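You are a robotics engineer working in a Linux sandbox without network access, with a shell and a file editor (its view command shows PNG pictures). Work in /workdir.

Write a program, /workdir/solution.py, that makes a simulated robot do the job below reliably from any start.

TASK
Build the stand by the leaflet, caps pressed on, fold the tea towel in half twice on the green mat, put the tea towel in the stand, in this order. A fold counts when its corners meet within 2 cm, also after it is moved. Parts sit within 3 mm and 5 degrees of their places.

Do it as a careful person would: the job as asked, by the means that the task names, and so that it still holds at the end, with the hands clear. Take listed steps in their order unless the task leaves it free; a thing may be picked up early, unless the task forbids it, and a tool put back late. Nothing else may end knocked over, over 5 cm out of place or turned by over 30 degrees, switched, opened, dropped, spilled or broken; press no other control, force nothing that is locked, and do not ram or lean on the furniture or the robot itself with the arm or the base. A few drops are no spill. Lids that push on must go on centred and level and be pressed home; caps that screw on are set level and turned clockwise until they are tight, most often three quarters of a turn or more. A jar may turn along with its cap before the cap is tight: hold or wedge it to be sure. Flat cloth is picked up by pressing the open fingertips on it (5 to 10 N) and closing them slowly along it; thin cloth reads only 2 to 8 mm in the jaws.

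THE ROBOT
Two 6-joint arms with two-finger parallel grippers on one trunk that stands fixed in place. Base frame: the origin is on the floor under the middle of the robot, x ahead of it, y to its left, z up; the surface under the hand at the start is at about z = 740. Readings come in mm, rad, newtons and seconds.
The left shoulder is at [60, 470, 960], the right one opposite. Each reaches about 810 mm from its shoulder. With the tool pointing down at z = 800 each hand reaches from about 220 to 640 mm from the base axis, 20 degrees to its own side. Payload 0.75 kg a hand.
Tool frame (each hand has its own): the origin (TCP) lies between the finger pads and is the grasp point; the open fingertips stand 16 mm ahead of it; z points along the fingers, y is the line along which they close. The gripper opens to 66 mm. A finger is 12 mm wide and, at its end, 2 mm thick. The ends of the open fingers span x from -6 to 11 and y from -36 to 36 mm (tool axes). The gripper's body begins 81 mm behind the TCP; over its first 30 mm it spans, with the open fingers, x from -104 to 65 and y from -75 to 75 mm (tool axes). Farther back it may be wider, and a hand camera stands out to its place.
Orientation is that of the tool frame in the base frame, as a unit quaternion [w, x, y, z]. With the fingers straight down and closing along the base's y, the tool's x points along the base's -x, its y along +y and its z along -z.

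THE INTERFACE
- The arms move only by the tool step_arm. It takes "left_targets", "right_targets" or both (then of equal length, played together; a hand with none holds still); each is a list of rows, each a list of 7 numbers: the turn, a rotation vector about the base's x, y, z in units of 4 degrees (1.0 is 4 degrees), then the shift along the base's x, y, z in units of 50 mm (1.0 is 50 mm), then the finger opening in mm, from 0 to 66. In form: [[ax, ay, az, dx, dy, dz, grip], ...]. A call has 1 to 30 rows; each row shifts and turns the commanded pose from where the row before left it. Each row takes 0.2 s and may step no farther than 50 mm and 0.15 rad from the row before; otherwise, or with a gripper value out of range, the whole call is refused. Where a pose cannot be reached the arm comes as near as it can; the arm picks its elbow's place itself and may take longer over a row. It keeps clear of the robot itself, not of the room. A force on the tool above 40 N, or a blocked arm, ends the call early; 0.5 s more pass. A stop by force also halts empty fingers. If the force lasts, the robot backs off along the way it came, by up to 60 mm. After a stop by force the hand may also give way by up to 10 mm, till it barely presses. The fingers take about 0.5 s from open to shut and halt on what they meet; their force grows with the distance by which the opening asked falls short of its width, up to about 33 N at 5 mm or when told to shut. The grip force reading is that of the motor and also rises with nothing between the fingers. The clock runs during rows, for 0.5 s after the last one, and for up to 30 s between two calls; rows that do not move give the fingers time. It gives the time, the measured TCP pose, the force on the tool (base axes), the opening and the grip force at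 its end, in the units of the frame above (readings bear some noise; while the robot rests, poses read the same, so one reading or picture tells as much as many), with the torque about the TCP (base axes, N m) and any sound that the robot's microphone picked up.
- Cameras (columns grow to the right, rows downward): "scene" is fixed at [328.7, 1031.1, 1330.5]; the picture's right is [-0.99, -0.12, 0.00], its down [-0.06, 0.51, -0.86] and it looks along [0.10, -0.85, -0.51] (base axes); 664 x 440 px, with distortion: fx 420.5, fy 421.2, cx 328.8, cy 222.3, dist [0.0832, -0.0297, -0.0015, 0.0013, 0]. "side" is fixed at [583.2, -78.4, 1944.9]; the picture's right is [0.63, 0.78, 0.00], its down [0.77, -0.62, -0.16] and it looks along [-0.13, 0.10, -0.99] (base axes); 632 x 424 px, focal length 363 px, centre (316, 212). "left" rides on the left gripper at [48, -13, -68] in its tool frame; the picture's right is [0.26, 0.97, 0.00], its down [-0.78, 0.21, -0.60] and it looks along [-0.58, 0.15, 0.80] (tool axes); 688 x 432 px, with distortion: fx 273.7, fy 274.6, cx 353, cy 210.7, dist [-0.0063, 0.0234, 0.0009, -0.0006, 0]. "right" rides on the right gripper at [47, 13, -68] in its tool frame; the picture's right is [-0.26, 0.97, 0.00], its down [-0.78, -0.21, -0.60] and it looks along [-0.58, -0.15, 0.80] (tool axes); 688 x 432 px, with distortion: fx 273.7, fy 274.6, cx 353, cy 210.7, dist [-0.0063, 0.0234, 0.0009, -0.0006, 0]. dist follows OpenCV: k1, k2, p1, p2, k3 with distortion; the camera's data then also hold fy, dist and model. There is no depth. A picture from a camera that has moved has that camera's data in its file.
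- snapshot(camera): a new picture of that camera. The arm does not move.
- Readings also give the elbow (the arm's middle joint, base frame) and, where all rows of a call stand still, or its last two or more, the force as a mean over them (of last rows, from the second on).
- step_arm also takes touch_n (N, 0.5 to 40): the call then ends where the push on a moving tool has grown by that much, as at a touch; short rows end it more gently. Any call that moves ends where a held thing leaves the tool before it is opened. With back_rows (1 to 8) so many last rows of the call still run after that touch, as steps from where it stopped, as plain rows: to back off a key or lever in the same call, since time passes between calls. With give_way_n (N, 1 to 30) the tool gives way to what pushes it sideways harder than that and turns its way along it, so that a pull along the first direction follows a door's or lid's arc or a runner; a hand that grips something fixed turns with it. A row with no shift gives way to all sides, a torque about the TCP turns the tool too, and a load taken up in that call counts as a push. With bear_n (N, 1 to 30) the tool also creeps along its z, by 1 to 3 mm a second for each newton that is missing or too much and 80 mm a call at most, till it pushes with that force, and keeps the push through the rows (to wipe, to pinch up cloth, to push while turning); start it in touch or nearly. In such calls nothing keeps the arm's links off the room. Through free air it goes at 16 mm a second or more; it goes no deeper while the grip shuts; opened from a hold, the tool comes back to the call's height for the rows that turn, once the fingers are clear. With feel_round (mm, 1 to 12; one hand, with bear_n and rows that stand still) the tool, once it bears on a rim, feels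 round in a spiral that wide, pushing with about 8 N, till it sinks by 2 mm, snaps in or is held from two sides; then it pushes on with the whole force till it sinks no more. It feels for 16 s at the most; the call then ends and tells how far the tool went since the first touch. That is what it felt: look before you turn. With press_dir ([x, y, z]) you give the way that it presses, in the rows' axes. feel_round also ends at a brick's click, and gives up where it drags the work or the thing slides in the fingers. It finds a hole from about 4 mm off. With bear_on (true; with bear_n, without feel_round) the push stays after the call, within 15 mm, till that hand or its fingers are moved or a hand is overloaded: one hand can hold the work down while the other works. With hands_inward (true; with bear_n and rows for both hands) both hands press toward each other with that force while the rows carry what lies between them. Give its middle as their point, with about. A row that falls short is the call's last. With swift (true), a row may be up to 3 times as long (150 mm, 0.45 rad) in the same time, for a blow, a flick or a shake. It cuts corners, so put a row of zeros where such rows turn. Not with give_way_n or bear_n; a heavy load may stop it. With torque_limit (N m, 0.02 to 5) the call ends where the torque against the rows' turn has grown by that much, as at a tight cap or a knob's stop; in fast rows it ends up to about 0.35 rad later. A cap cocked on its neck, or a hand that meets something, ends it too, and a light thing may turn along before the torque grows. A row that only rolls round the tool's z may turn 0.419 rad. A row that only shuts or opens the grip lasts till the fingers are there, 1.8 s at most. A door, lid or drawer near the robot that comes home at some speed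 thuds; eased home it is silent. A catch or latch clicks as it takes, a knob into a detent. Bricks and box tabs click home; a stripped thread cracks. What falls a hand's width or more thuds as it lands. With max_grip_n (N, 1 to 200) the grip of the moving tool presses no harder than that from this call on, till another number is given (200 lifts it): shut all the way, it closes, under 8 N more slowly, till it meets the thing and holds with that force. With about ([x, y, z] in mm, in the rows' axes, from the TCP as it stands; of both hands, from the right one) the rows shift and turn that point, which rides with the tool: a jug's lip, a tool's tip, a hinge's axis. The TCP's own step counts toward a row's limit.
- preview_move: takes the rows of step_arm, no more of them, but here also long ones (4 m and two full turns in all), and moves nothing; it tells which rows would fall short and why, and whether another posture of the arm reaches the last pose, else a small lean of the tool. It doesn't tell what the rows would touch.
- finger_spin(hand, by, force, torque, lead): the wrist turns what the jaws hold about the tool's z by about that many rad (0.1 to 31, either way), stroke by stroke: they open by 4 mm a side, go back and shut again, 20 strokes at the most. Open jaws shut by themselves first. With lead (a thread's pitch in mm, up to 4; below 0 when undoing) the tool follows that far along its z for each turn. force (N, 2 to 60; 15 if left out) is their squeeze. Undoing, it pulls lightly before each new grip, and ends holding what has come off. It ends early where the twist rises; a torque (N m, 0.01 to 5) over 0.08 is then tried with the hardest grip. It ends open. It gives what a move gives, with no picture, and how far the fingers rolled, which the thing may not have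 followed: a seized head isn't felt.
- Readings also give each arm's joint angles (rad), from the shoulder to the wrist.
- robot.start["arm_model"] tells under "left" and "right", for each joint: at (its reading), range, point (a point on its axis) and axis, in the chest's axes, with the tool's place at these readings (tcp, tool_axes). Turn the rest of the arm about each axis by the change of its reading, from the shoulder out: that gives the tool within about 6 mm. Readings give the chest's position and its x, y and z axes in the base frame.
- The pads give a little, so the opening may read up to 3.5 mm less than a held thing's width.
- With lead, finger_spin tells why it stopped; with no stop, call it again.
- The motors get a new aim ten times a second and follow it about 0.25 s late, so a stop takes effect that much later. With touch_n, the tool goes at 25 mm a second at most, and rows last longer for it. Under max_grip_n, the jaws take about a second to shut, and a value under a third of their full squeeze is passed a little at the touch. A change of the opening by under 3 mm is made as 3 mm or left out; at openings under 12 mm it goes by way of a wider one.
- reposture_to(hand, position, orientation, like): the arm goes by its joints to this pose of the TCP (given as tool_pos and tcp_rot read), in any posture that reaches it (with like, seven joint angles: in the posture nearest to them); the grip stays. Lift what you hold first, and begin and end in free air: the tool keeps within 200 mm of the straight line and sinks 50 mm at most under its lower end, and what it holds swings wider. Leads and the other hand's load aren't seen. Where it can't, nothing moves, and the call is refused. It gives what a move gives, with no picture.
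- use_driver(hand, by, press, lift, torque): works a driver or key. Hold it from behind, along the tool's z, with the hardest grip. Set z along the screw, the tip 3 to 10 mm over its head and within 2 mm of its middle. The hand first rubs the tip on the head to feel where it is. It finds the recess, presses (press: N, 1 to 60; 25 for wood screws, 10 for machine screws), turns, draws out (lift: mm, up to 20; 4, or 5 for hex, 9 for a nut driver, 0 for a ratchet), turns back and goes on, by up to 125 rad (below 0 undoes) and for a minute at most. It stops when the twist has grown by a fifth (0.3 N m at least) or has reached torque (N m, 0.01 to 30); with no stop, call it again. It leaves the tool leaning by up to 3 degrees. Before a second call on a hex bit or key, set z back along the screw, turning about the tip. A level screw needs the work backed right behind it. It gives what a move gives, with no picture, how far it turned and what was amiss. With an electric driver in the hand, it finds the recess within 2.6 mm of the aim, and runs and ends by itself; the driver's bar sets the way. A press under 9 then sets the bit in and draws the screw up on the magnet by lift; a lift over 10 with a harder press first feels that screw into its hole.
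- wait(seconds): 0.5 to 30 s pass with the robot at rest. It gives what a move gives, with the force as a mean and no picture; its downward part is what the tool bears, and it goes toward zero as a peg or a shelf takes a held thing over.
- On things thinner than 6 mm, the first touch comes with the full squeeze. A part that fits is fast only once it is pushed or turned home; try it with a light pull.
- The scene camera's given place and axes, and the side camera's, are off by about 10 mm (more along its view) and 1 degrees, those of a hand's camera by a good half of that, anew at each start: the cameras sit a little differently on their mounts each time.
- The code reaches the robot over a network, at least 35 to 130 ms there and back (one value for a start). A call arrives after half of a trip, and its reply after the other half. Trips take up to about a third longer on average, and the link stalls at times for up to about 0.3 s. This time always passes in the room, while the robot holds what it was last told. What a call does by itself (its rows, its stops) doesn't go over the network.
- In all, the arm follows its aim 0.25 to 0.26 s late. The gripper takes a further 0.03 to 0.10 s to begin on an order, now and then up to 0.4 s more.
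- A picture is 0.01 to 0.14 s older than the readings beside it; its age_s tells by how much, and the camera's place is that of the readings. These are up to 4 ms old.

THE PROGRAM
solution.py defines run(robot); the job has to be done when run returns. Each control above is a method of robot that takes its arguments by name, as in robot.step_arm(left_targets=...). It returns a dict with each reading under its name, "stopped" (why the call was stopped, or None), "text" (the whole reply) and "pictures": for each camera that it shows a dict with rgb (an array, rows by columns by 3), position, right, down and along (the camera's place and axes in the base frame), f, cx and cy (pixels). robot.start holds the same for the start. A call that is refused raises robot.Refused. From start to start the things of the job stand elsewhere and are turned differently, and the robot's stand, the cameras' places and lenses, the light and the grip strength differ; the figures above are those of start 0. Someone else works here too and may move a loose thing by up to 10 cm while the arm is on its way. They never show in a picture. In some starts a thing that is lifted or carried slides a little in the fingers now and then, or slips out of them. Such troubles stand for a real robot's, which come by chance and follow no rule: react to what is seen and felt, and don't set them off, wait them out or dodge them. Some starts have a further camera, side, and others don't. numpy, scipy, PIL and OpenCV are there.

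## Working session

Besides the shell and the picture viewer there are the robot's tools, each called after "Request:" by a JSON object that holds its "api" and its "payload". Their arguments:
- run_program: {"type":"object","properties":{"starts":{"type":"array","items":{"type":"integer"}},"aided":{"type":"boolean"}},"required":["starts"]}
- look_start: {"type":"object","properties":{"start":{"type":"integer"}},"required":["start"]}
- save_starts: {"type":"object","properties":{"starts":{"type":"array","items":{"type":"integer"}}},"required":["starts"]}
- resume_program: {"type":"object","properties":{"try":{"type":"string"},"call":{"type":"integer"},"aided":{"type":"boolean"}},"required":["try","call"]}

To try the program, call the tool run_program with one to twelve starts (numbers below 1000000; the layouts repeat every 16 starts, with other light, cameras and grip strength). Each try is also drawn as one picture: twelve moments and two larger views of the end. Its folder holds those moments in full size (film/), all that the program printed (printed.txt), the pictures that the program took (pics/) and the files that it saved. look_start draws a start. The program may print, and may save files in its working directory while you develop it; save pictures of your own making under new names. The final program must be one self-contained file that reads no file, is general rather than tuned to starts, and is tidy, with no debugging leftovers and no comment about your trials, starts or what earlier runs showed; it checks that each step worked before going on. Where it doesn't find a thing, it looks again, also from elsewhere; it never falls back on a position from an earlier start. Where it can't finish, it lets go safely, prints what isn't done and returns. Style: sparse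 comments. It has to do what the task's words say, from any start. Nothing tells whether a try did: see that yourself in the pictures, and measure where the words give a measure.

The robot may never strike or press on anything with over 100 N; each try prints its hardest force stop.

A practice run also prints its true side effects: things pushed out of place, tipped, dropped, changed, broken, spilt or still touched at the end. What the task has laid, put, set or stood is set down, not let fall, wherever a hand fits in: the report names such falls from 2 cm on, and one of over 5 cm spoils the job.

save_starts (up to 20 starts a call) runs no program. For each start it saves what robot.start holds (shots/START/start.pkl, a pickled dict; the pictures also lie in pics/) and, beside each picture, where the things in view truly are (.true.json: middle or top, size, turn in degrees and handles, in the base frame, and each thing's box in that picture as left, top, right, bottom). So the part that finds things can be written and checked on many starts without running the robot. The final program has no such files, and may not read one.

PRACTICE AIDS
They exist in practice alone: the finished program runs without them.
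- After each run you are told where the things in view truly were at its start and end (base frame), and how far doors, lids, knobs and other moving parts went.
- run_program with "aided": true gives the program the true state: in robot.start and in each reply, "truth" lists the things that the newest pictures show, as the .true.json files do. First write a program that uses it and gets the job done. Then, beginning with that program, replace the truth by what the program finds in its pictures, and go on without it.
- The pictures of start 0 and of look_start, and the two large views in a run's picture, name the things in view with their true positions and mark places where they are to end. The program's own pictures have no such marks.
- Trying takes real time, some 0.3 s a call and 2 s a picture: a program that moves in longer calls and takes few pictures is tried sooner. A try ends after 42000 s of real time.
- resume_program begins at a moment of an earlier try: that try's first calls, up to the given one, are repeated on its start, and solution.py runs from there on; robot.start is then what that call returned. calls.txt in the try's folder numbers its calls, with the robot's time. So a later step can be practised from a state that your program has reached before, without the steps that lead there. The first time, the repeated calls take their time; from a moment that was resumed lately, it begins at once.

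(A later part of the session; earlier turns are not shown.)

```bash
cd /workdir && cat src/a_geom.py src/b_arm.py src/f_hand.py
```

```text
"""Builds the tea towel stand, folds the towel twice and lays it in the stand.

Lengths are in mm. Poses are 4 x 4 matrices in the base frame.
"""
import contextlib
import copy
import functools
import itertools
import re

import cv2
import numpy as np
from scipy.optimize import least_squares
from scipy.spatial.transform import Rotation

import pickle, time, traceback  #dev
LOG = open('log.txt', 'w') if __name__ != 'sol' else None  #dev
KEPT = []  #dev
def say(*a):  #dev
    with np.printoptions(precision=2, suppress=True, linewidth=250):  #dev
        print(*[round(x, 2) if isinstance(x, float) else x for x in a], file=LOG, flush=True)  #dev
def packed(rgb):  #dev
    return cv2.imencode('.jpg', np.ascontiguousarray(rgb[..., ::-1]), [cv2.IMWRITE_JPEG_QUALITY, 95, cv2.IMWRITE_JPEG_SAMPLING_FACTOR, 0x111111])[1]  #dev
def keep(*a):  #dev
    if LOG:  #dev
        with open('log.pkl', 'ab') as f:  #dev
            pickle.dump(a, f)  #dev

TABLE = 740.0
UP = np.array([0.0, 0.0, 1.0])
rad, deg, norm = np.radians, np.degrees, np.linalg.norm


class Trouble(Exception):
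    """A step that did not work."""


# ---------------------------------------------------------------- geometry

def rx(a):
    c, s = np.cos(a), np.sin(a)
    return np.array([[1, 0, 0], [0, c, -s], [0, s, c]])


def ry(a):
    c, s = np.cos(a), np.sin(a)
    return np.array([[c, 0, s], [0, 1, 0], [-s, 0, c]])


def rz(a):
    c, s = np.cos(a), np.sin(a)
    return np.array([[c, -s, 0], [s, c, 0], [0, 0, 1]])


def spin(vector):
    return cv2.Rodrigues(np.asarray(vector, float))[0]


def turn_of(matrix):
    return Rotation.from_matrix(matrix[:3, :3]).as_rotvec()


def frame(position=(0, 0, 0), axes=np.eye(3)):
    pose = np.eye(4)
    pose[:3, :3], pose[:3, 3] = axes, position
    return pose


def inverse(pose):
    return frame(-pose[:3, :3].T @ pose[:3, 3], pose[:3, :3].T)


def apply(pose, points):
    return np.asarray(points, float) @ pose[:3, :3].T + pose[:3, 3]


def shifted(pose, by):
    return frame(pose[:3, 3] + by, pose[:3, :3])


def raised(pose, by):
    return shifted(pose, by * UP)


def blend(a, b, share):
    axes = spin(share * turn_of(b @ inverse(a))) @ a[:3, :3]
    return frame(a[:3, 3] + share * (b[:3, 3] - a[:3, 3]), axes)


def unit(vector):
    return vector / max(norm(vector), 1e-9)


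def wrap(angle, period=2 * np.pi):
    return (angle + period / 2) % period - period / 2


def bearing(vector):
    return np.arctan2(vector[1], vector[0])


def toward(angle):
    return np.array([np.cos(angle), np.sin(angle), 0.0])


def at_height(point, z):
    return np.array([point[0], point[1], z])


def tool_pose(position, heading, pitch=0.0, roll=0.0):
    """Fingers down; the hand camera looks along heading, and pitch leans the fingers that way."""
    return frame(position, rz(heading) @ rx(roll) @ ry(np.pi - pitch))


def heading_of(pose):
    return bearing(pose[:3, 1]) - np.pi / 2


# ---------------------------------------------------------------- arms

UPPER_ARM, FOREARM, HAND = np.array([59.6, 0.0, 300.0]), 300.0, 199.8
TIP = 16.0
OPEN = 66.0
SIDEWAYS = [0, 3, 5]
JOINT_LOW = np.array([-2.0, -1.6, 0.45, -2.6, 0.15, -2.9])
JOINT_HIGH = np.array([2.0, 1.17, 2.95, 2.6, 2.1, 2.9])
FRICTION, LOAD_FRICTION = rad([0.33, 0.1, 0.38, 0.15, 0.1, 0.2]), rad([0, 0.08, 0, 0, 0, 0])
SAG = rad([0.0, 0.13, 0.085, 0.0, 0.0, 0.0])
GIVE = rad([0.25, 0.25, 0.25, 0.8, 0.6, 0.8])


class Arm:
    """Kinematics, calibration and friction state of one arm."""

    def __init__(self, name, start):
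        self.name = name
        self.side = 1 if name == 'left' else -1
        self.shoulder = np.array(start['arm_model'][name]['point'][1]) + start['chest position']
        self.errors = np.zeros(16)
        self.tint = np.ones(3, np.float32)
        self.grip, self.taken = OPEN, None
        self.update(start)
        self.aim, self.steps = self.read.copy(), 0
        self.slack = np.zeros(6)
        self.goal = self.pose
        self.mount = inverse(self.fk(self.read)) @ camera_pose(start['pictures'][name])

    def update(self, reply):
        w, x, y, z = reply[self.name + '_tcp_rot']
        axes = Rotation.from_quat([x, y, z, w]).as_matrix()
        self.read = self.ik(frame(reply[self.name + '_tool_pos'], axes))
        self.opening = reply[self.name + '_grip_width']
        self.force = np.array(reply[self.name + '_contact_force'])

    def fk(self, q):
        upper = rz(q[0]) @ ry(q[1])
        fore = upper @ ry(q[2])
        axes = fore @ rz(q[3]) @ ry(q[4]) @ rz(q[5])
        return frame(self.shoulder + upper @ UPPER_ARM + FOREARM * fore[:, 2] + HAND * axes[:, 2], axes)

    def ik(self, pose):
        wrist = pose[:3, 3] - HAND * pose[:3, 2] - self.shoulder
        upper, crook = norm(UPPER_ARM), np.arctan2(UPPER_ARM[0], UPPER_ARM[2])
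        bend = np.arccos(np.clip((wrist @ wrist - upper ** 2 - FOREARM ** 2) / (2 * upper * FOREARM), -1, 1))
        waist = bearing(wrist)
        lift = (np.arctan2(norm(wrist[:2]), wrist[2]) - crook
                - np.arctan2(FOREARM * np.sin(bend), upper + FOREARM * np.cos(bend)))
        rest = (rz(waist) @ ry(lift + bend + crook)).T @ pose[:3, :3]
        return np.array([waist, lift, bend + crook, bearing(rest[:, 2]),
                         np.arccos(np.clip(rest[2, 2], -1, 1)), np.arctan2(rest[2, 1], -rest[2, 0])])

    def margin(self, pose):
        """How far the nearest joint is from its limit at this pose; below zero it is out of reach."""
        q = self.ik(pose)
        return min((q - JOINT_LOW).min(), (JOINT_HIGH - q).min())

    @staticmethod
    def load(q):
        """Rough gravity torque on each joint, N m."""
        fore = ry(q[1] + q[2])
        hand = fore @ rz(q[3]) @ ry(q[4])
        lever = np.cross(hand[:, 2], -0.7 * UP)
        elbow = lever[1] + 4.1 * fore[0, 2]
        shoulder = elbow + 0.024 * (ry(q[1]) @ UPPER_ARM)[0]
        return np.array([0.0, shoulder, elbow, lever @ fore[:, 2], lever @ hand[:, 1], 0.0])

    def offsets(self, q, errors=None):
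        errors = self.errors if errors is None else errors
        flex = np.r_[0, errors[12:16], 0] * (self.load(q) - [0, 8, 4, 0, 0, 0])
        return rad(errors[:6] + flex)

    def true_camera(self, q, errors=None):
        errors = self.errors if errors is None else errors
        mount = frame(self.mount[:3, 3] + errors[6:9], spin(rad(errors[9:12])) @ self.mount[:3, :3])
        return self.fk(q + self.offsets(q, errors)) @ mount

    @property
    def pose(self):
        return self.fk(self.read + self.offsets(self.read))

    def reading_for(self, pose):
        q = self.ik(pose)
        return q - self.offsets(q)

    def lag(self, q, slack):
        """How far the joints rest from their aim after moving in the directions slack (-1 to 1)."""
        load = self.load(q)
        return SAG * load - slack * (FRICTION + LOAD_FRICTION * np.abs(load))

    def torques(self, q, force):
        """The joint torques, in N m, with which the fingertips exert a force."""
        tip = apply(self.fk(q), TIP * UP)
        return np.array([(apply(self.fk(q + 1e-3 * joint), TIP * UP) - tip) @ force for joint in np.eye(6)])

    def natural_heading(self, point):
        return bearing(point - self.shoulder)


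def camera_pose(picture):
    axes = np.array([picture['right'], picture['down'], picture['along']], float).T
    return frame(picture['position'], Rotation.from_matrix(axes).as_matrix())


class Rig:
    """Moves the arms to true poses and takes pictures."""

    def __init__(self, robot):
        self.robot = robot
        self.left, self.right = Arm('left', robot.start), Arm('right', robot.start)
        self.arms = (self.left, self.right)
        self.snaps = 0
        self.clock = 0.0  #dev
        self.calls = 0  #dev
        self.truth = robot.start.get('truth')  #dev

    def note(self, reply):
        for arm in self.arms:
            arm.update(reply)
        self.snaps += bool(re.search(r'heard:.*snap', reply['text']))
        self.clock = reply['clock']  #dev
        self.calls += 1  #dev
        self.reply = reply  #dev
        for line in reply['text'].split('\n'):  #dev
            if 'sound' in line.lower() or 'heard' in line.lower(): say('   SOUND', self.calls, line)  #dev
        return reply

    def aim_at(self, arm, q):
        """Gives the arm an absolute aim: steps let its aim drift, and after a stop it is not known."""
        aim = arm.fk(q)
        x, y, z, w = Rotation.from_matrix(aim[:3, :3]).as_quat()
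        self.note(self.robot.reposture_to(hand=arm.name, position=aim[:3, 3].tolist(), orientation=[w, x, y, z]))
        arm.aim, arm.steps = q, 0

    def resync(self, arm, pose):
        q = arm.reading_for(pose)
        arm.goal, arm.slack = pose, np.clip((q - arm.read) / rad(0.3), -1, 1)
        self.aim_at(arm, q - arm.lag(q, arm.slack))

    def send(self, aims, grips=None, **options):
        """Plays joint aims, {arm: [q, ...]}, ramping to any new grips; returns why it was stopped, if it was."""
        count, first = len(next(iter(aims.values()))), 0
        widths = {arm: np.linspace(arm.grip, (grips or {}).get(arm, arm.grip), count + 1)[1:] for arm in aims}
        while first < count:
            rows, part = {}, slice(first, first + 30)
            for arm, path in aims.items():
                poses = [arm.fk(q) for q in [arm.aim] + path[part]]
                rows[arm.name + '_targets'] = [
                    [*(deg(turn_of(b @ inverse(a))) / 4).tolist(), *((b - a)[:3, 3] / 50).tolist(), float(width)]
                    for a, b, width in zip(poses, poses[1:], widths[arm][part])]
                arm.aim, arm.grip, arm.steps = path[part][-1], widths[arm][part][-1], arm.steps + 1
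            reply = self.note(self.robot.step_arm(**rows, **options))
            keep('step', self.calls, [(a.name, a.aim.copy(), a.read.copy(), a.force, np.array(reply[a.name + '_moment']), reply.get(a.name + '_mean force'), a.slack.copy()) for a in aims])  #dev
            stopped = reply['stopped'] or ('out of reach' if 'out of reach' in reply['text'] else None)
            if stopped: say('   STOP', stopped, [l for l in reply['text'].split('\n') if 'reach' in l])  #dev
            slip = re.search(r'row (\d+).*left the tool', stopped or '')
            if slip and grips:
                # Cloth that shifts between moving jaws counts as lost.
                first += int(slip[1])
                for arm in aims:
                    arm.grip = widths[arm][first - 1]
                    self.aim_at(arm, aims[arm][first - 1])
            elif stopped:
                for arm in aims:
                    self.resync(arm, arm.pose)
                return stopped
            else:
                first += 30
        return None

    @staticmethod
    def eased(paths, speed):
        """The places on the paths, counted in poses, of rows that ease in and out."""
        spans = np.max([[max(norm((b - a)[:3, 3]), 270 * norm(turn_of(b @ inverse(a))), 1e-3)
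                         for a, b in zip(path, path[1:])] for path in paths], axis=0)
        marks, steps = np.r_[0, np.cumsum(spans)], []
        while sum(steps) < marks[-1]:
            steps.insert(0, min(0.2 * speed, 6.0 * 2 ** min(len(steps), 4)))
        if len(steps) > 3:
            steps = [steps[0] / 2] + steps
        return np.interp(np.cumsum(steps) / sum(steps) * marks[-1], marks, np.arange(len(marks)))

    def follow(self, paths, speed=180.0, pressing=False, push=None, **options):
        """Moves along {arm: [pose, ...]} together, at no speed a row to each pose.

        push is {arm: the force to exert, one for all poses or one for each}.
        """
        paths = {arm: [arm.goal] + path for arm, path in paths.items()}
        count = len(next(iter(paths.values())))
        places = self.eased(paths.values(), speed) if speed else range(1, count)
        aims, slacks = {}, {}
        for arm, path in paths.items():
            aims[arm] = []
            last, slack = arm.reading_for(path[0]), arm.slack
            for place in places:
                k = min(int(place), count - 2)
                pose = blend(path[k], path[k + 1], place - k)
                q = arm.reading_for(pose)
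                if arm.margin(pose) < min(-0.06, arm.margin(path[0]) - 0.01) or abs(q[5] - last[5]) > 1:
                    raise Trouble(f'the {arm.name} arm cannot reach {pose[:3, 3].round()}')
                torque = arm.torques(q, np.resize(push[arm], (count - 1, 3))[min(int(np.ceil(place)), count - 1) - 1]) if push else np.zeros(6)
                slack = np.clip(slack + (q - last) / rad(0.1), -1, 1)
                slack[1:3] = np.where(np.abs(torque) > 0.3, np.sign(torque), slack)[1:3]
                if pressing:
                    slack[1] = max(slack[1], 0.3)
                last = q
                aims[arm].append(q + GIVE * torque - arm.lag(q, slack))
            slacks[arm] = slack
        aims = self.within_limits(aims)
        for arm, path in paths.items():
            arm.goal, arm.slack = path[-1], slacks[arm]
        return self.send(aims, **options)

    @staticmethod
    def within_limits(aims):
        """Splits the rows that would step too far."""
        out = {arm: [] for arm in aims}
        for row in zip(*aims.values()):
            lasts = [out[arm][-1] if out[arm] else arm.aim for arm in aims]
            pairs = [(arm.fk(a), arm.fk(b)) for arm, a, b in zip(aims, lasts, row)]
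            parts = int(max(max(norm((b - a)[:3, 3]) / 47, norm(turn_of(b @ inverse(a))) / 0.143) for a, b in pairs)) + 1
            for arm, a, b in zip(aims, lasts, row):
                out[arm] += [a + (b - a) * (k + 1) / parts for k in range(parts)]
        return out

    def move(self, arm, *poses, speed=180.0):
        """A free move; a wide turn of the wrist goes the way that its joint allows."""
        if arm.steps > 10 and arm.goal[2, 3] > TABLE + 120:
            with contextlib.suppress(self.robot.Refused):
                self.aim_at(arm, arm.aim)
        path = [arm.goal]
        for pose in poses:
            start, roll = path[-1], (arm.ik(path[-1])[5], arm.ik(pose)[5])
            if abs(roll[1] - roll[0]) > 1.5:
                for share in (0.25, 0.5, 0.75):
                    fingers = unit(start[:3, 2] + share * (pose[:3, 2] - start[:3, 2]))
                    axes = spin(np.cross(start[:3, 2], fingers)) @ start[:3, :3]
                    q = arm.ik(frame(blend(start, pose, share)[:3, 3], axes))
                    path.append(arm.fk(np.r_[q[:5], roll[0] + share * (roll[1] - roll[0])]))
            path.append(pose)
        self.move_together({arm: path[1:]}, speed)

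    def move_together(self, paths, speed=180.0, **options):
        stopped = self.follow(paths, speed, **options)
        if stopped:
            raise Trouble(f'a move was stopped: {stopped}')

    def settle(self, *arms, within=1.0, tries=5):
        """Works off what friction left of the way to the goal."""
        for _ in range(tries):
            aims = {}
            for arm in arms:
                miss = arm.goal @ inverse(arm.pose)
                if max(norm((arm.goal - arm.pose)[:3, 3]), 130 * norm(turn_of(miss))) < within:
                    continue
                q = arm.reading_for(arm.goal)
                due = np.abs(q - arm.read) > within * rad([0.055, 0.055, 0.08, 0.15, 0.15, 0.2])
                way = np.sign(q - arm.read)
                onward = due & (way * arm.slack > 0.99)
                arm.slack = np.where(due, way, arm.slack)
                aim = np.where(onward, arm.aim + q - arm.read, np.where(due, q - arm.lag(q, 0.85 * arm.slack), arm.aim))
                aims[arm] = [(arm.aim + aim) / 2, aim]
            if not aims or self.send(aims):
                break
            say('      settle', *[np.r_[(a.goal - a.pose)[:3, 3], deg(turn_of(a.goal @ inverse(a.pose)))] for a in aims])  #dev

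    def home_in(self, arm, pose, within=0.35, tries=14):
        """Comes down onto pose again and again, each time with only the joints that are still off."""
        want = arm.reading_for(pose)
        out, radius = toward(want[0]), norm((pose[:3, 3] - arm.shoulder)[:2])
        away = rad([0.6, -1.2, -1.3, 0.8, 2.5, 1.0])
        lag, back = arm.lag(want, -np.sign(away)), arm.lag(want, np.sign(away))
        moving, count, still = np.ones(6, bool), np.zeros(6), arm.aim
        for attempt in range(tries):
            rows = [want + away - back] * 2 + [want + share * away - lag for share in (0.5, 0.15, 0)]
            if self.send({arm: [np.where(moving, row, still) for row in rows]}):
                raise Trouble('the hand was stopped above the stand')
            count += moving
            lag += moving * (arm.read - arm.aim - lag) / np.minimum(count, 3)
            still = arm.aim.copy()
            still[SIDEWAYS] = (arm.read - (lag + back) / 2)[SIDEWAYS]
            miss, turn = apply(pose, TIP * UP) - apply(arm.pose, TIP * UP), turn_of(pose @ inverse(arm.pose))[2]
            allowed = within * (1 + 0.08 * attempt)
            swing = miss @ np.cross(UP, out)
            moving[0] = abs(swing) > allowed
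            moving[[1, 2, 4]] = abs(miss @ out) > 1.3 * allowed or abs(miss[2]) > 2
            want[0] = arm.read[0] + moving[0] * swing / radius
            twist = turn - (want[0] - arm.read[0])
            moving[3], moving[5] = False, 130 * abs(twist) > allowed
            want[5] = arm.read[5] - twist
            say('      home', np.array([miss @ out, swing, miss[2], deg(turn)]), moving.astype(int))  #dev
            if not moving.any():
                break
        arm.goal, arm.slack = arm.pose, -np.sign(away)
        arm.slack[SIDEWAYS] = 0
        return still - arm.read

    def jaws(self, arm, opening, rows=1, **options):
        arm.grip = opening
        self.send({arm: [arm.aim] * rows}, **options)
        return arm.opening

    def shoot(self, arm, tag=''):
        reply = self.robot.snapshot(camera=arm.name)
        picture = reply['pictures'][arm.name]
        self.truth = reply.get('truth')  #dev
        shot = Shot(picture, arm)
        say('   shot', self.calls + 1, arm.name, tag, 't', self.clock, arm.pose[:3, 3])  #dev
        self.calls += 1  #dev
        keep('shot', self.calls, tag, arm.name, {**picture, 'rgb': packed(picture['rgb']), 'tint': arm.tint}, arm.errors.copy(), arm.mount, arm.opening, self.truth)  #dev
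        return shot


# ---------------------------------------------------------------- looking, taking and setting down

CAMERA_TURN = rad(14.5)
CLEAR = TABLE + 145


def leaned(arm, pose, pivot=None, margin=0.1):
    """The pose, leaned away from the shoulder about pivot just enough to be in reach."""
    pivot = pose[:3, 3] if pivot is None else pivot
    axis = toward(arm.natural_heading(pivot) - np.pi / 2)
    for angle in rad(np.arange(0, 60, 2.0)):
        option = frame(pivot, spin(axis * angle)) @ shifted(pose, -pivot)
        if arm.margin(option) > margin or arm.ik(option)[4] < JOINT_LOW[4] + margin:
            return option
    return pose


def view_pose(arm, target, heading, distance, slant=9.0, tilt=0.0):
    """The camera faces heading and sees target slant degrees below its picture's top, tilt degrees off the vertical."""
    pose = tool_pose(target, heading - arm.side * CAMERA_TURN)
    sight = rz(heading) @ ry(np.pi - rad(slant)) @ UP
    pose = shifted(pose, -distance * sight - pose[:3, :3] @ arm.mount[:3, 3])
    pose = frame(target, spin(toward(heading - np.pi / 2) * rad(tilt - slant))) @ shifted(pose, -target)
    return leaned(arm, pose, target, 0.15)


def tip_pose(point, heading, pitch=0.0):
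    """The tool with the lowest corner of its fingertips at point."""
    pose = tool_pose(point, heading, pitch)
    return shifted(pose, -pose[:3, :3] @ [8 * np.tanh(pitch * 8), 0, TIP])


def least_pitch(arm, point, heading, margin=0.12, most=40):
    for pitch in rad(np.arange(0, most + 1, 2.5)):
        if arm.margin(tip_pose(point, heading, pitch)) > margin:
            break
    return pitch


def handy(arm, point, heading):
    """heading or its opposite, whichever suits the wrist; it is biased toward the middle of the table."""
    best = arm.natural_heading(point) - 0.25 * arm.side
    return best + wrap(heading - best, np.pi)


class Hands(Rig):
    """Moves that serve every kind of part."""

    def travel(self, arm, *poses, height=CLEAR, opening=None):
        """Goes to the first pose over the given height, and on through the others."""
        start, end = arm.goal, poses[0]
        over = [leaned(arm, raised(pose, height - pose[2, 3]), margin=0.0) for pose in (start, end) if pose[2, 3] < height - 1]
        if opening is not None and start[2, 3] < height - 1:
            self.move(arm, over.pop(0))
        arm.grip = arm.grip if opening is None else opening
        self.move(arm, *over, *poses)

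    def rest(self, arm):
        self.travel(arm, tool_pose(arm.shoulder + [280, 0, 20], 0))

    def look(self, arm, target, heading, distance, slant=9.0, tilt=9.0, tag=''):
        self.travel(arm, view_pose(arm, target, heading, distance, slant, tilt), opening=OPEN if arm.grip else None)
        return self.shoot(arm, tag)

    def grasp(self, arm, pose, opening):
        """Comes down along the fingers and shuts them; returns the width held."""
        back = -pose[:3, 2]
        self.travel(arm, shifted(pose, 45 * back), shifted(pose, 22 * back), opening=opening)
        self.settle(arm, within=2.5, tries=2)
        self.lower(arm, pose)
        arm.taken = pose
        return self.jaws(arm, 0)

    def lower(self, arm, pose):
        """Comes down to pose, the last of the way by the readings."""
        self.move(arm, raised(pose, 5), speed=50)
        for _ in range(2):
            left = arm.pose[2, 3] - pose[2, 3]
            if left > 1.2:
                self.sink(arm, [raised(arm.goal, -min(left - 0.3, 7))], arm.aim - arm.reading_for(arm.goal), 4.0)

    def let_go(self, arm, by=14.0):
        self.jaws(arm, min(arm.opening + by, OPEN))
        arm.taken = None
        self.move(arm, leaned(arm, shifted(arm.goal, -30 * arm.goal[:3, 2]), margin=0.0), speed=100)

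    def free_hands(self):
        """Puts back what the hands hold and takes them out of the way."""
        for arm in sorted(self.arms, key=lambda arm: arm.taken is not None):
            if arm.taken is not None and self.jaws(arm, 0) > 4:
                self.travel(arm, raised(arm.taken, 20))
                self.lower(arm, arm.taken)
            elif arm.grip < 1 < arm.opening:
                self.lay_down(arm)
            if arm.grip < 1:
                self.let_go(arm)
            self.rest(arm)

    def lay_down(self, arm):
        """Lowers held cloth until the fingertips are at the table or touch something, and opens wide."""
        with contextlib.suppress(Trouble):
            self.follow({arm: [leaned(arm, raised(arm.goal, TABLE + TIP + 10 - arm.goal[2, 3]))]}, 40, touch_n=12)
        self.let_go(arm, OPEN)

    def sink(self, arm, poses, bias, step):
        """Goes through poses in short rows, with the offset of the aim that home_in has found."""
        rows = []
        for a, b in zip([arm.goal] + poses, poses):
            count = int(norm((b - a)[:3, 3]) / step) + 1
            rows += [arm.reading_for(blend(a, b, (k + 1) / count)) + bias for k in range(count)]
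        arm.goal = poses[-1]
        return self.send({arm: rows + rows[-1:]})

    def press(self, arm, forces, floor):
        """Pushes straight down with each force in turn, until the tool is down to floor or something snaps in."""
        bias, snaps = arm.aim - arm.reading_for(arm.goal), self.snaps
        for force in forces:
            arm.goal = frame(at_height(arm.goal[:3, 3], arm.pose[2, 3]), arm.goal[:3, :3])
            if arm.goal[2, 3] < floor or self.snaps > snaps:
                break
            q = arm.reading_for(arm.goal)
            aim = q + bias + GIVE * arm.torques(q, -force * UP)
            stopped = self.send({arm: [(arm.aim + aim) / 2, aim, aim]})
            say('   press', force, (arm.pose - arm.goal)[:3, 3], deg(turn_of(arm.pose @ inverse(arm.goal))), arm.force)  #dev
            if stopped:
                break
```

```bash
cd /workdir/dev && python3 t76.py 129; python3 t75.py 129; python3 t60.py laid1,done,tamping,tamped,jogged 129; cat e51.py e50.py e52.py e58.py devtools.py
```

```text
s/129_start0 hang L -65  48 z29 R -42 -27 z37 | far -32 -84 | L  -2   1 R  15   8 w 137 137
/129_start13 hang L -72  57 z27 R -53 -32 z22 | far  21 -34 | L  -6  -3 R   9   2 w 136 138
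/129_start16 hang L -61  53 z30 R -51 -28 z28 | far -35 -82 | L  -1  -3 R   8   3 w 135 137
/129_start20 hang L -62  56 z26 R -53 -27 z22 | far  31 -35 | L  -5  -5 R   7   1 w 135 139
/129_start25 hang L -65  54 z30 R -48 -30 z26 | far -26 -77 | L  -3  -2 R  10   2 w 136 136
/129_start29 hang L -66  62 z24 R -48 -28 z22 | far  25 -44 | L  -8  -2 R  11   3 w 137 135
s/129_start4 hang L -66  58 z25 R -53 -25 z22 | far  25 -35 | L  -4  -8 R   7  -2 w 138 138
s/129_start7 hang L -36  62 z29 R -54 -24 z23 | far  13 -33 | L  -3  -3 R   5   3 w 130 138
s/129_start0 Ry   8 pr  -0.8 n1 op 3.2 lag  -0.7 | scooped L3  27 z 13 L4  26 z 11 | low  -63 z 19 | left  -50 z 26 | comb   3   3   2 L1mv -5 L4  -3
/129_start13 Ry   2 pr  -0.7 n1 op 3.2 lag  -1.0 | scooped L3  23 z 16 L4  27 z 13 | low  -66 z 18 | left  -56 z  9 | comb  10  10  10 L1mv -1 L4  -5
/129_start16 Ry   3 pr   0.8 n1 op 3.6 lag  -2.7 | scooped L3  20 z 17 L4  23 z  7 | low  -62 z 27 | left  -52 z 15 | comb  11  12  12 L1mv -2 L4   1
/129_start20 Ry   1 pr   2.6 n1 op 3.5 lag  -3.7 | scooped L3  21 z 11 L4  26 z  0 | low  -62 z 15 | left   21 z  2 | comb  21  21  21 L1mv -4 L4  -1
/129_start25 Ry   2 pr   0.8 n1 op 3.1 lag  -2.9 | scooped L3  22 z 11 L4  26 z  0 | low  -63 z 23 | left  -52 z  9 | comb  19  20  20 L1mv  2 L4   1
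/129_start29 Ry   3 pr   1.7 n1 op 3.2 lag  -2.0 | scooped L3  19 z  2 L4  27 z  4 | low  -50 z 11 | left  -52 z  7 | comb  23  23  23 L1mv  0 L4   5
s/129_start4 Ry  -2 pr  -1.5 n1 op 3.0 lag  -2.7 | scooped L3  25 z  7 L4  23 z  7 | low  -73 z 15 | left  -79 z  7 | comb  14  14  15 L1mv -2 L4  -6
s/129_start7 Ry   3 pr  -1.3 n1 op 4.4 lag  -2.1 | scooped L3  22 z 17 L4  25 z  7 | low  -71 z 29 | left    4 z  2 | comb   5   6   6 L1mv -1 L4  -5
129_start0    op 3.2   | laid1 L [-2  1] R [15  8] | done x  -3  -2 -11 y  -2   2  -3 z   2   5   8 w  14 | tamping x  -3  -2 -11 y  -2   2  -3 z   2   5   8 w  14 | tamped x  -3  -2 -11 y  -2   2  -3 z   2   5   8 w  14 | jogged x  -4   0 -11 y  -2   4   2 z   2   4  11 w  16
129_start4    op 3.0   | laid1 L [-4 -8] R [ 7 -2] | done x  -4   3  -6 y  -3  15  -6 z   2   2  10 w  24 | tamping x  -4   3  -6 y  -3  15  -6 z   2   2  10 w  24 | tamped x  -5   0  -7 y  -3  14  -6 z   3   0  11 w  24 | jogged x  -4  -5  -7 y  -4  -2  -5 z   2   2  19 w  21
129_start7    op 3.7   | laid1 L [-3 -3] R [5 3] | done x  -3   2  -3 y  -4   6  -5 z   2   4   9 w  13 | tamping x  -3   2  -3 y  -4   6  -5 z   2   4   9 w  13 | tamped x  -3   0  -3 y  -4   6  -5 z   2   4   9 w  12 | jogged x  -4   0  -3 y  -4   7   6 z   2   4  11 w  13
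129_start13   op 3.2   | laid1 L [-6 -3] R [9 2] | done x  -6   1  -8 y  -5  10  -5 z   2   7  11 w  18 | tamping x  -6   1  -8 y  -5  10  -5 z   2   7  11 w  18 | tamped x  -6  -1  -7 y  -5  10  -6 z   2   2  11 w  19 | jogged x  -6  -1  -9 y  -5  11   6 z   2   2  11 w  17
129_start16   op 3.6   | laid1 L [-1 -3] R [8 3] | done x  -1  -2  -8 y  -8  12   1 z   2   1   8 w  20
129_start20   op 3.5   | laid1 L [-5 -5] R [7 1] | done x  -4  -2  -5 y  -7  21  -1 z   2   5   8 w  28
129_start25   op 3.1   | laid1 L [-3 -2] R [10  2] | done x  -3  -3  -7 y  -3  20   1 z   2   0  11 w  23
129_start29   op 3.2   | laid1 L [-8 -2] R [11  3] | done x  -6  -1 -11 y  -4  23   5 z   2   5  10 w  28
VARIANTS = {0: dict(hem2=45, tamps=(18,)), 1: dict(hem2=35, tamps=(60, 18))}
def run(robot):
    try:
        P.update(VARIANTS.get(start_number() // 16 % len(VARIANTS), {}))
        job = Job(robot)
        steps = job.steps()
        job.work(steps[:1] + [('s', job.survey_stand)] + steps[2:3] + steps[14:-2])
    except Exception:
        say(traceback.format_exc())
def run(robot):
    try:
        job = Job(robot)
        job.work(job.steps())
        say('END', job.calls, job.clock)
    except Exception:
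        say(traceback.format_exc())
def run(robot):
    try:
        job = restored(Job, robot, 100, 834)
        for arm in job.arms: job.aim_at(arm, arm.aim)
        job.folded = job.open_end @ frame([-FOLDED[1], 0, 0], rz(-np.pi / 2))
        P.update({110: dict(bite=27)}.get(run_number(), {}))
        job.stow(); job.tidy()
    except Exception:
        say(traceback.format_exc())
import glob as _g
def last_state(run, tag):
    for l in open(f'/workdir/runs/{run:03d}_start{start_number()}/log.txt'):
        if l.startswith('CHECKPOINT ' + tag): return int(l.split(' t ')[0].split()[-1])
def run(robot):
    try:
        job = restored(Job, robot, 122, last_state(122, 'part 9'))
        for arm in job.arms: job.aim_at(arm, arm.aim)
        self, arm, seat = job, job.right, CAP_SEATS[0]
        held = self.take_upright_cap(arm, self.measure_cap(arm, self.pass_cap()))
        for off in ([0,0],[2,0],[0,2],[-2,0],[0,-2],[2.5,2.5],[-2.5,-2.5]):
            aim = shifted(self.over_dowel(seat, held), [*off, 0])
            self.move(arm, raised(aim, 22))
            bias = self.home_in(arm, raised(aim, 4), within=0.5)
            self.sink(arm, [raised(arm.goal, -4)], bias, 1.0)
            say('TRIAL', off, (arm.pose - aim)[:3, 3], arm.force)
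            t = self.clock
            reply = self.note(robot.step_arm(right_targets=[[0] * 7] * 3, bear_n=8, feel_round=5, press_dir=[0, 0, -1]))
            say('FELT', self.clock - t, (arm.pose - aim)[:3, 3], arm.force, arm.opening, reply['stopped'], [l for l in reply['text'].split('\n') if not l.startswith(('left', 'right', 'chest', 'clock'))])
            self.shoot(arm, 'felt')
            say('TRUE', [(t['name'][:5], t.get('centre'), t.get('yaw')) for t in self.truth if t['name'] in ('stand', 'dowel cap') and t.get('centre')])
            self.note(robot.step_arm(right_targets=[[0, 0, 0, 0, 0, 0.06, 0]] * 14))
            self.resync(arm, raised(aim, 35))
    except Exception:
        say(traceback.format_exc())
def watch(rig, arm, target, heading, distance, tilt):
    rig.travel(arm, view_pose(arm, target, heading, distance, 10, tilt), opening=66)
    rig.watcher = arm.name

def peek(rig, tag, cams=('scene',)):
    cams = ([rig.watcher] if getattr(rig, 'watcher', None) else []) + list(cams)
    for c in cams:
        r = rig.robot.snapshot(camera=c); rig.calls += 1
        keep('peek', tag, c, packed(r['pictures'][c]['rgb']))
    rig.truth = r.get('truth')
    for t in rig.truth or []:
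        if t['name'] == 'tea towel':
            c = np.array(t['own_corners'])
            f = lambda v: str(np.round(v).astype(int).tolist()).replace(' ', '')
            say('PEEK', rig.calls, tag, f(c), 'gaps', f(c[3] - c[0]), f(c[2] - c[1]), *(['second', f(c[0] - c[1]), f(c[3] - c[2]), 'worst', round(max(norm(a - b) for a in c for b in c))] if norm(c[0] - c[1]) < 100 else []))
            return np.array(t['own_corners'])

def run_number():
    import os
    return int(os.path.basename(os.getcwd()).split('_')[0])

def start_number():
    import os
    return int(os.path.basename(os.getcwd()).split('start')[1].split('_')[0])

def checkpoint(job, tag):
    state = {k: v for k, v in vars(job).items() if k not in ('robot', 'reply', 'left', 'right', 'arms', 'built', 'slats', 'truth')}
    state.update(built=len(job.built), left=vars(job.left), right=vars(job.right))
    pickle.dump(state, open(f'state_{job.calls}.pkl', 'wb')); say('CHECKPOINT', tag, job.calls, 't', job.clock)

def restored(cls, robot, run, call):
    class R:
        start = pickle.load(open(f'/workdir/shots/{start_number() % 16}/start.pkl', 'rb'))
    job = cls(R); job.robot = robot
    state = pickle.load(open(f'/workdir/runs/{run:03d}_start{start_number()}/state_{call}.pkl', 'rb'))
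    for arm in job.arms: vars(arm).update(state.pop(arm.name))
    vars(job).update(state); job.built = LEAFLET[:job.built]
    return job
```

```bash
cd /workdir
cp src/h_towel.py dev/h_towel_129.py
python3 - <<'E'
exec(open('dev/ed.py').read())
sub('src/h_towel.py',
 ("edge = edge @ frame([1, 16, 0], rz(rad(-2.5)))", "edge = edge @ frame(P['release'])"),
 ("tamps=(),", "release=(-1, 23, 0), pat=0,"),
 ("""        for x in P['tamps']:
            self.tamp(self.left, self.folded @ frame([FOLDED[0] - x, FOLDED[1], 0]))
            watch(self, self.left, apply(self.folded, [10, 75, 15]), -np.pi / 2 + 0.2, 250, 45); peek(self, 'tamped'); self.watcher = None  #dev
        self.even_out(self.folded @ frame([*FOLDED, 0]), 4)
        watch(self, self.left, apply(self.folded, [10, 75, 15]), -np.pi / 2 + 0.2, 250, 45); peek(self, 'jogged'); self.watcher = None  #dev
""", """        corner = self.even_out(self.folded @ frame([*FOLDED, 0]), 4)
        watch(self, self.left, apply(corner, [-10, -10, 5]), -np.pi / 2 + 0.2, 150, 55); peek(self, 'jogged'); self.watcher = None  #dev
        if P['pat']:
            self.pat(self.left, apply(corner, [-P['pat'], -P['pat'], 6]))
            watch(self, self.left, apply(corner, [-10, -10, 5]), -np.pi / 2 + 0.2, 150, 55); peek(self, 'patted'); self.watcher = None  #dev
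"""),
 ("""            if short < 6 or attempt == 3:
                break
            self.jog(arm, corner @ frame([-18, end, 0]), short, P['rub'][layers])
""", """            if short < 6 + spare or attempt == 3:
                return corner @ frame([0, end - short, 0])
            self.jog(arm, corner @ frame([-18, end, 0]), short, spare, P['rub'][layers])
"""),
 ("arm, axes = self.left, corner[:3, :3]\n", "arm, axes, spare = self.left, corner[:3, :3], 3 * (layers - 2)\n"),
 ("def jog(self, arm, end, travel, thickness):", "def jog(self, arm, end, travel, spare, thickness):"),
 ("widths = np.linspace(travel + 19, 16, 9)", "widths = np.linspace(travel + 19, 16 + spare, 9)"),
)
between('src/h_towel.py', "    def tamp(", "    def find_folded(", '''    def pat(self, arm, spot):
        pose = over(arm, spot, arm.natural_heading(spot))
        arm.grip = 4
        self.hold_down(arm, pose, 8)
        self.move(arm, raised(arm.pose, 15), leaned(arm, raised(pose, 70)), speed=40)

''')
E
grep -n "def pat" -A8 src/h_towel.py; cat dev/ed.py
sed -i "1s/.*/VARIANTS = {0: dict(release=(-1, 23, 0), pat=8), 1: dict(release=(-1, 27, 0), pat=14)}/" dev/e51.py
python3 dev/build.py dev/devtools.py dev/e51.py
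```

```text
271:        def path(*stops):
272-            """Each stop: where the held end is from the far one, its height and the hand's roll."""
273-            return [over(arm, apply(far, [x - hem, -P['aim2'], height]), bearing(far[:, 0]) - np.pi / 2, 0, rad(roll))
274-                    for x, height, roll in stops]
275-
276-        self.move(arm, *path((-225, 60, 0), (-265, 110, 0), (-235, 120, 0), (-180, 140, 0), (-130, 120, 10)), speed=80)
277-        far, half = self.measure_end(self.left, far)
278-        with contextlib.suppress(Trouble):
279-            self.even_out(far @ frame([0, -half, 0], rz(-np.pi / 2)), 2)
--
358:    def pat(self, arm, spot):
359-        pose = over(arm, spot, arm.natural_heading(spot))
360-        arm.grip = 4
361-        self.hold_down(arm, pose, 8)
362-        self.move(arm, raised(arm.pose, 15), leaned(arm, raised(pose, 70)), speed=40)
363-
364-    def find_folded(self):
365-        """Brings the folded towel's pose up to date: x points to its open side and y to its open end."""
366-        shots = [self.look(self.right, self.folded[:3, 3] + [x, 0, 0], 0.3, 340, 12, 8, 'folded') for x in (-70, 70)]
def sub(fn, *pairs):
    s=open(fn).read()
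    for a,b in pairs:
        assert s.count(a)==1, (fn, a, s.count(a))
        s=s.replace(a,b)
    open(fn,'w').write(s)
def between(fn, a, b, new):
    s=open(fn).read(); i=s.index(a); j=len(s) if b is None else s.index(b,i+1)
    open(fn,'w').write(s[:i]+new+s[j:])
```

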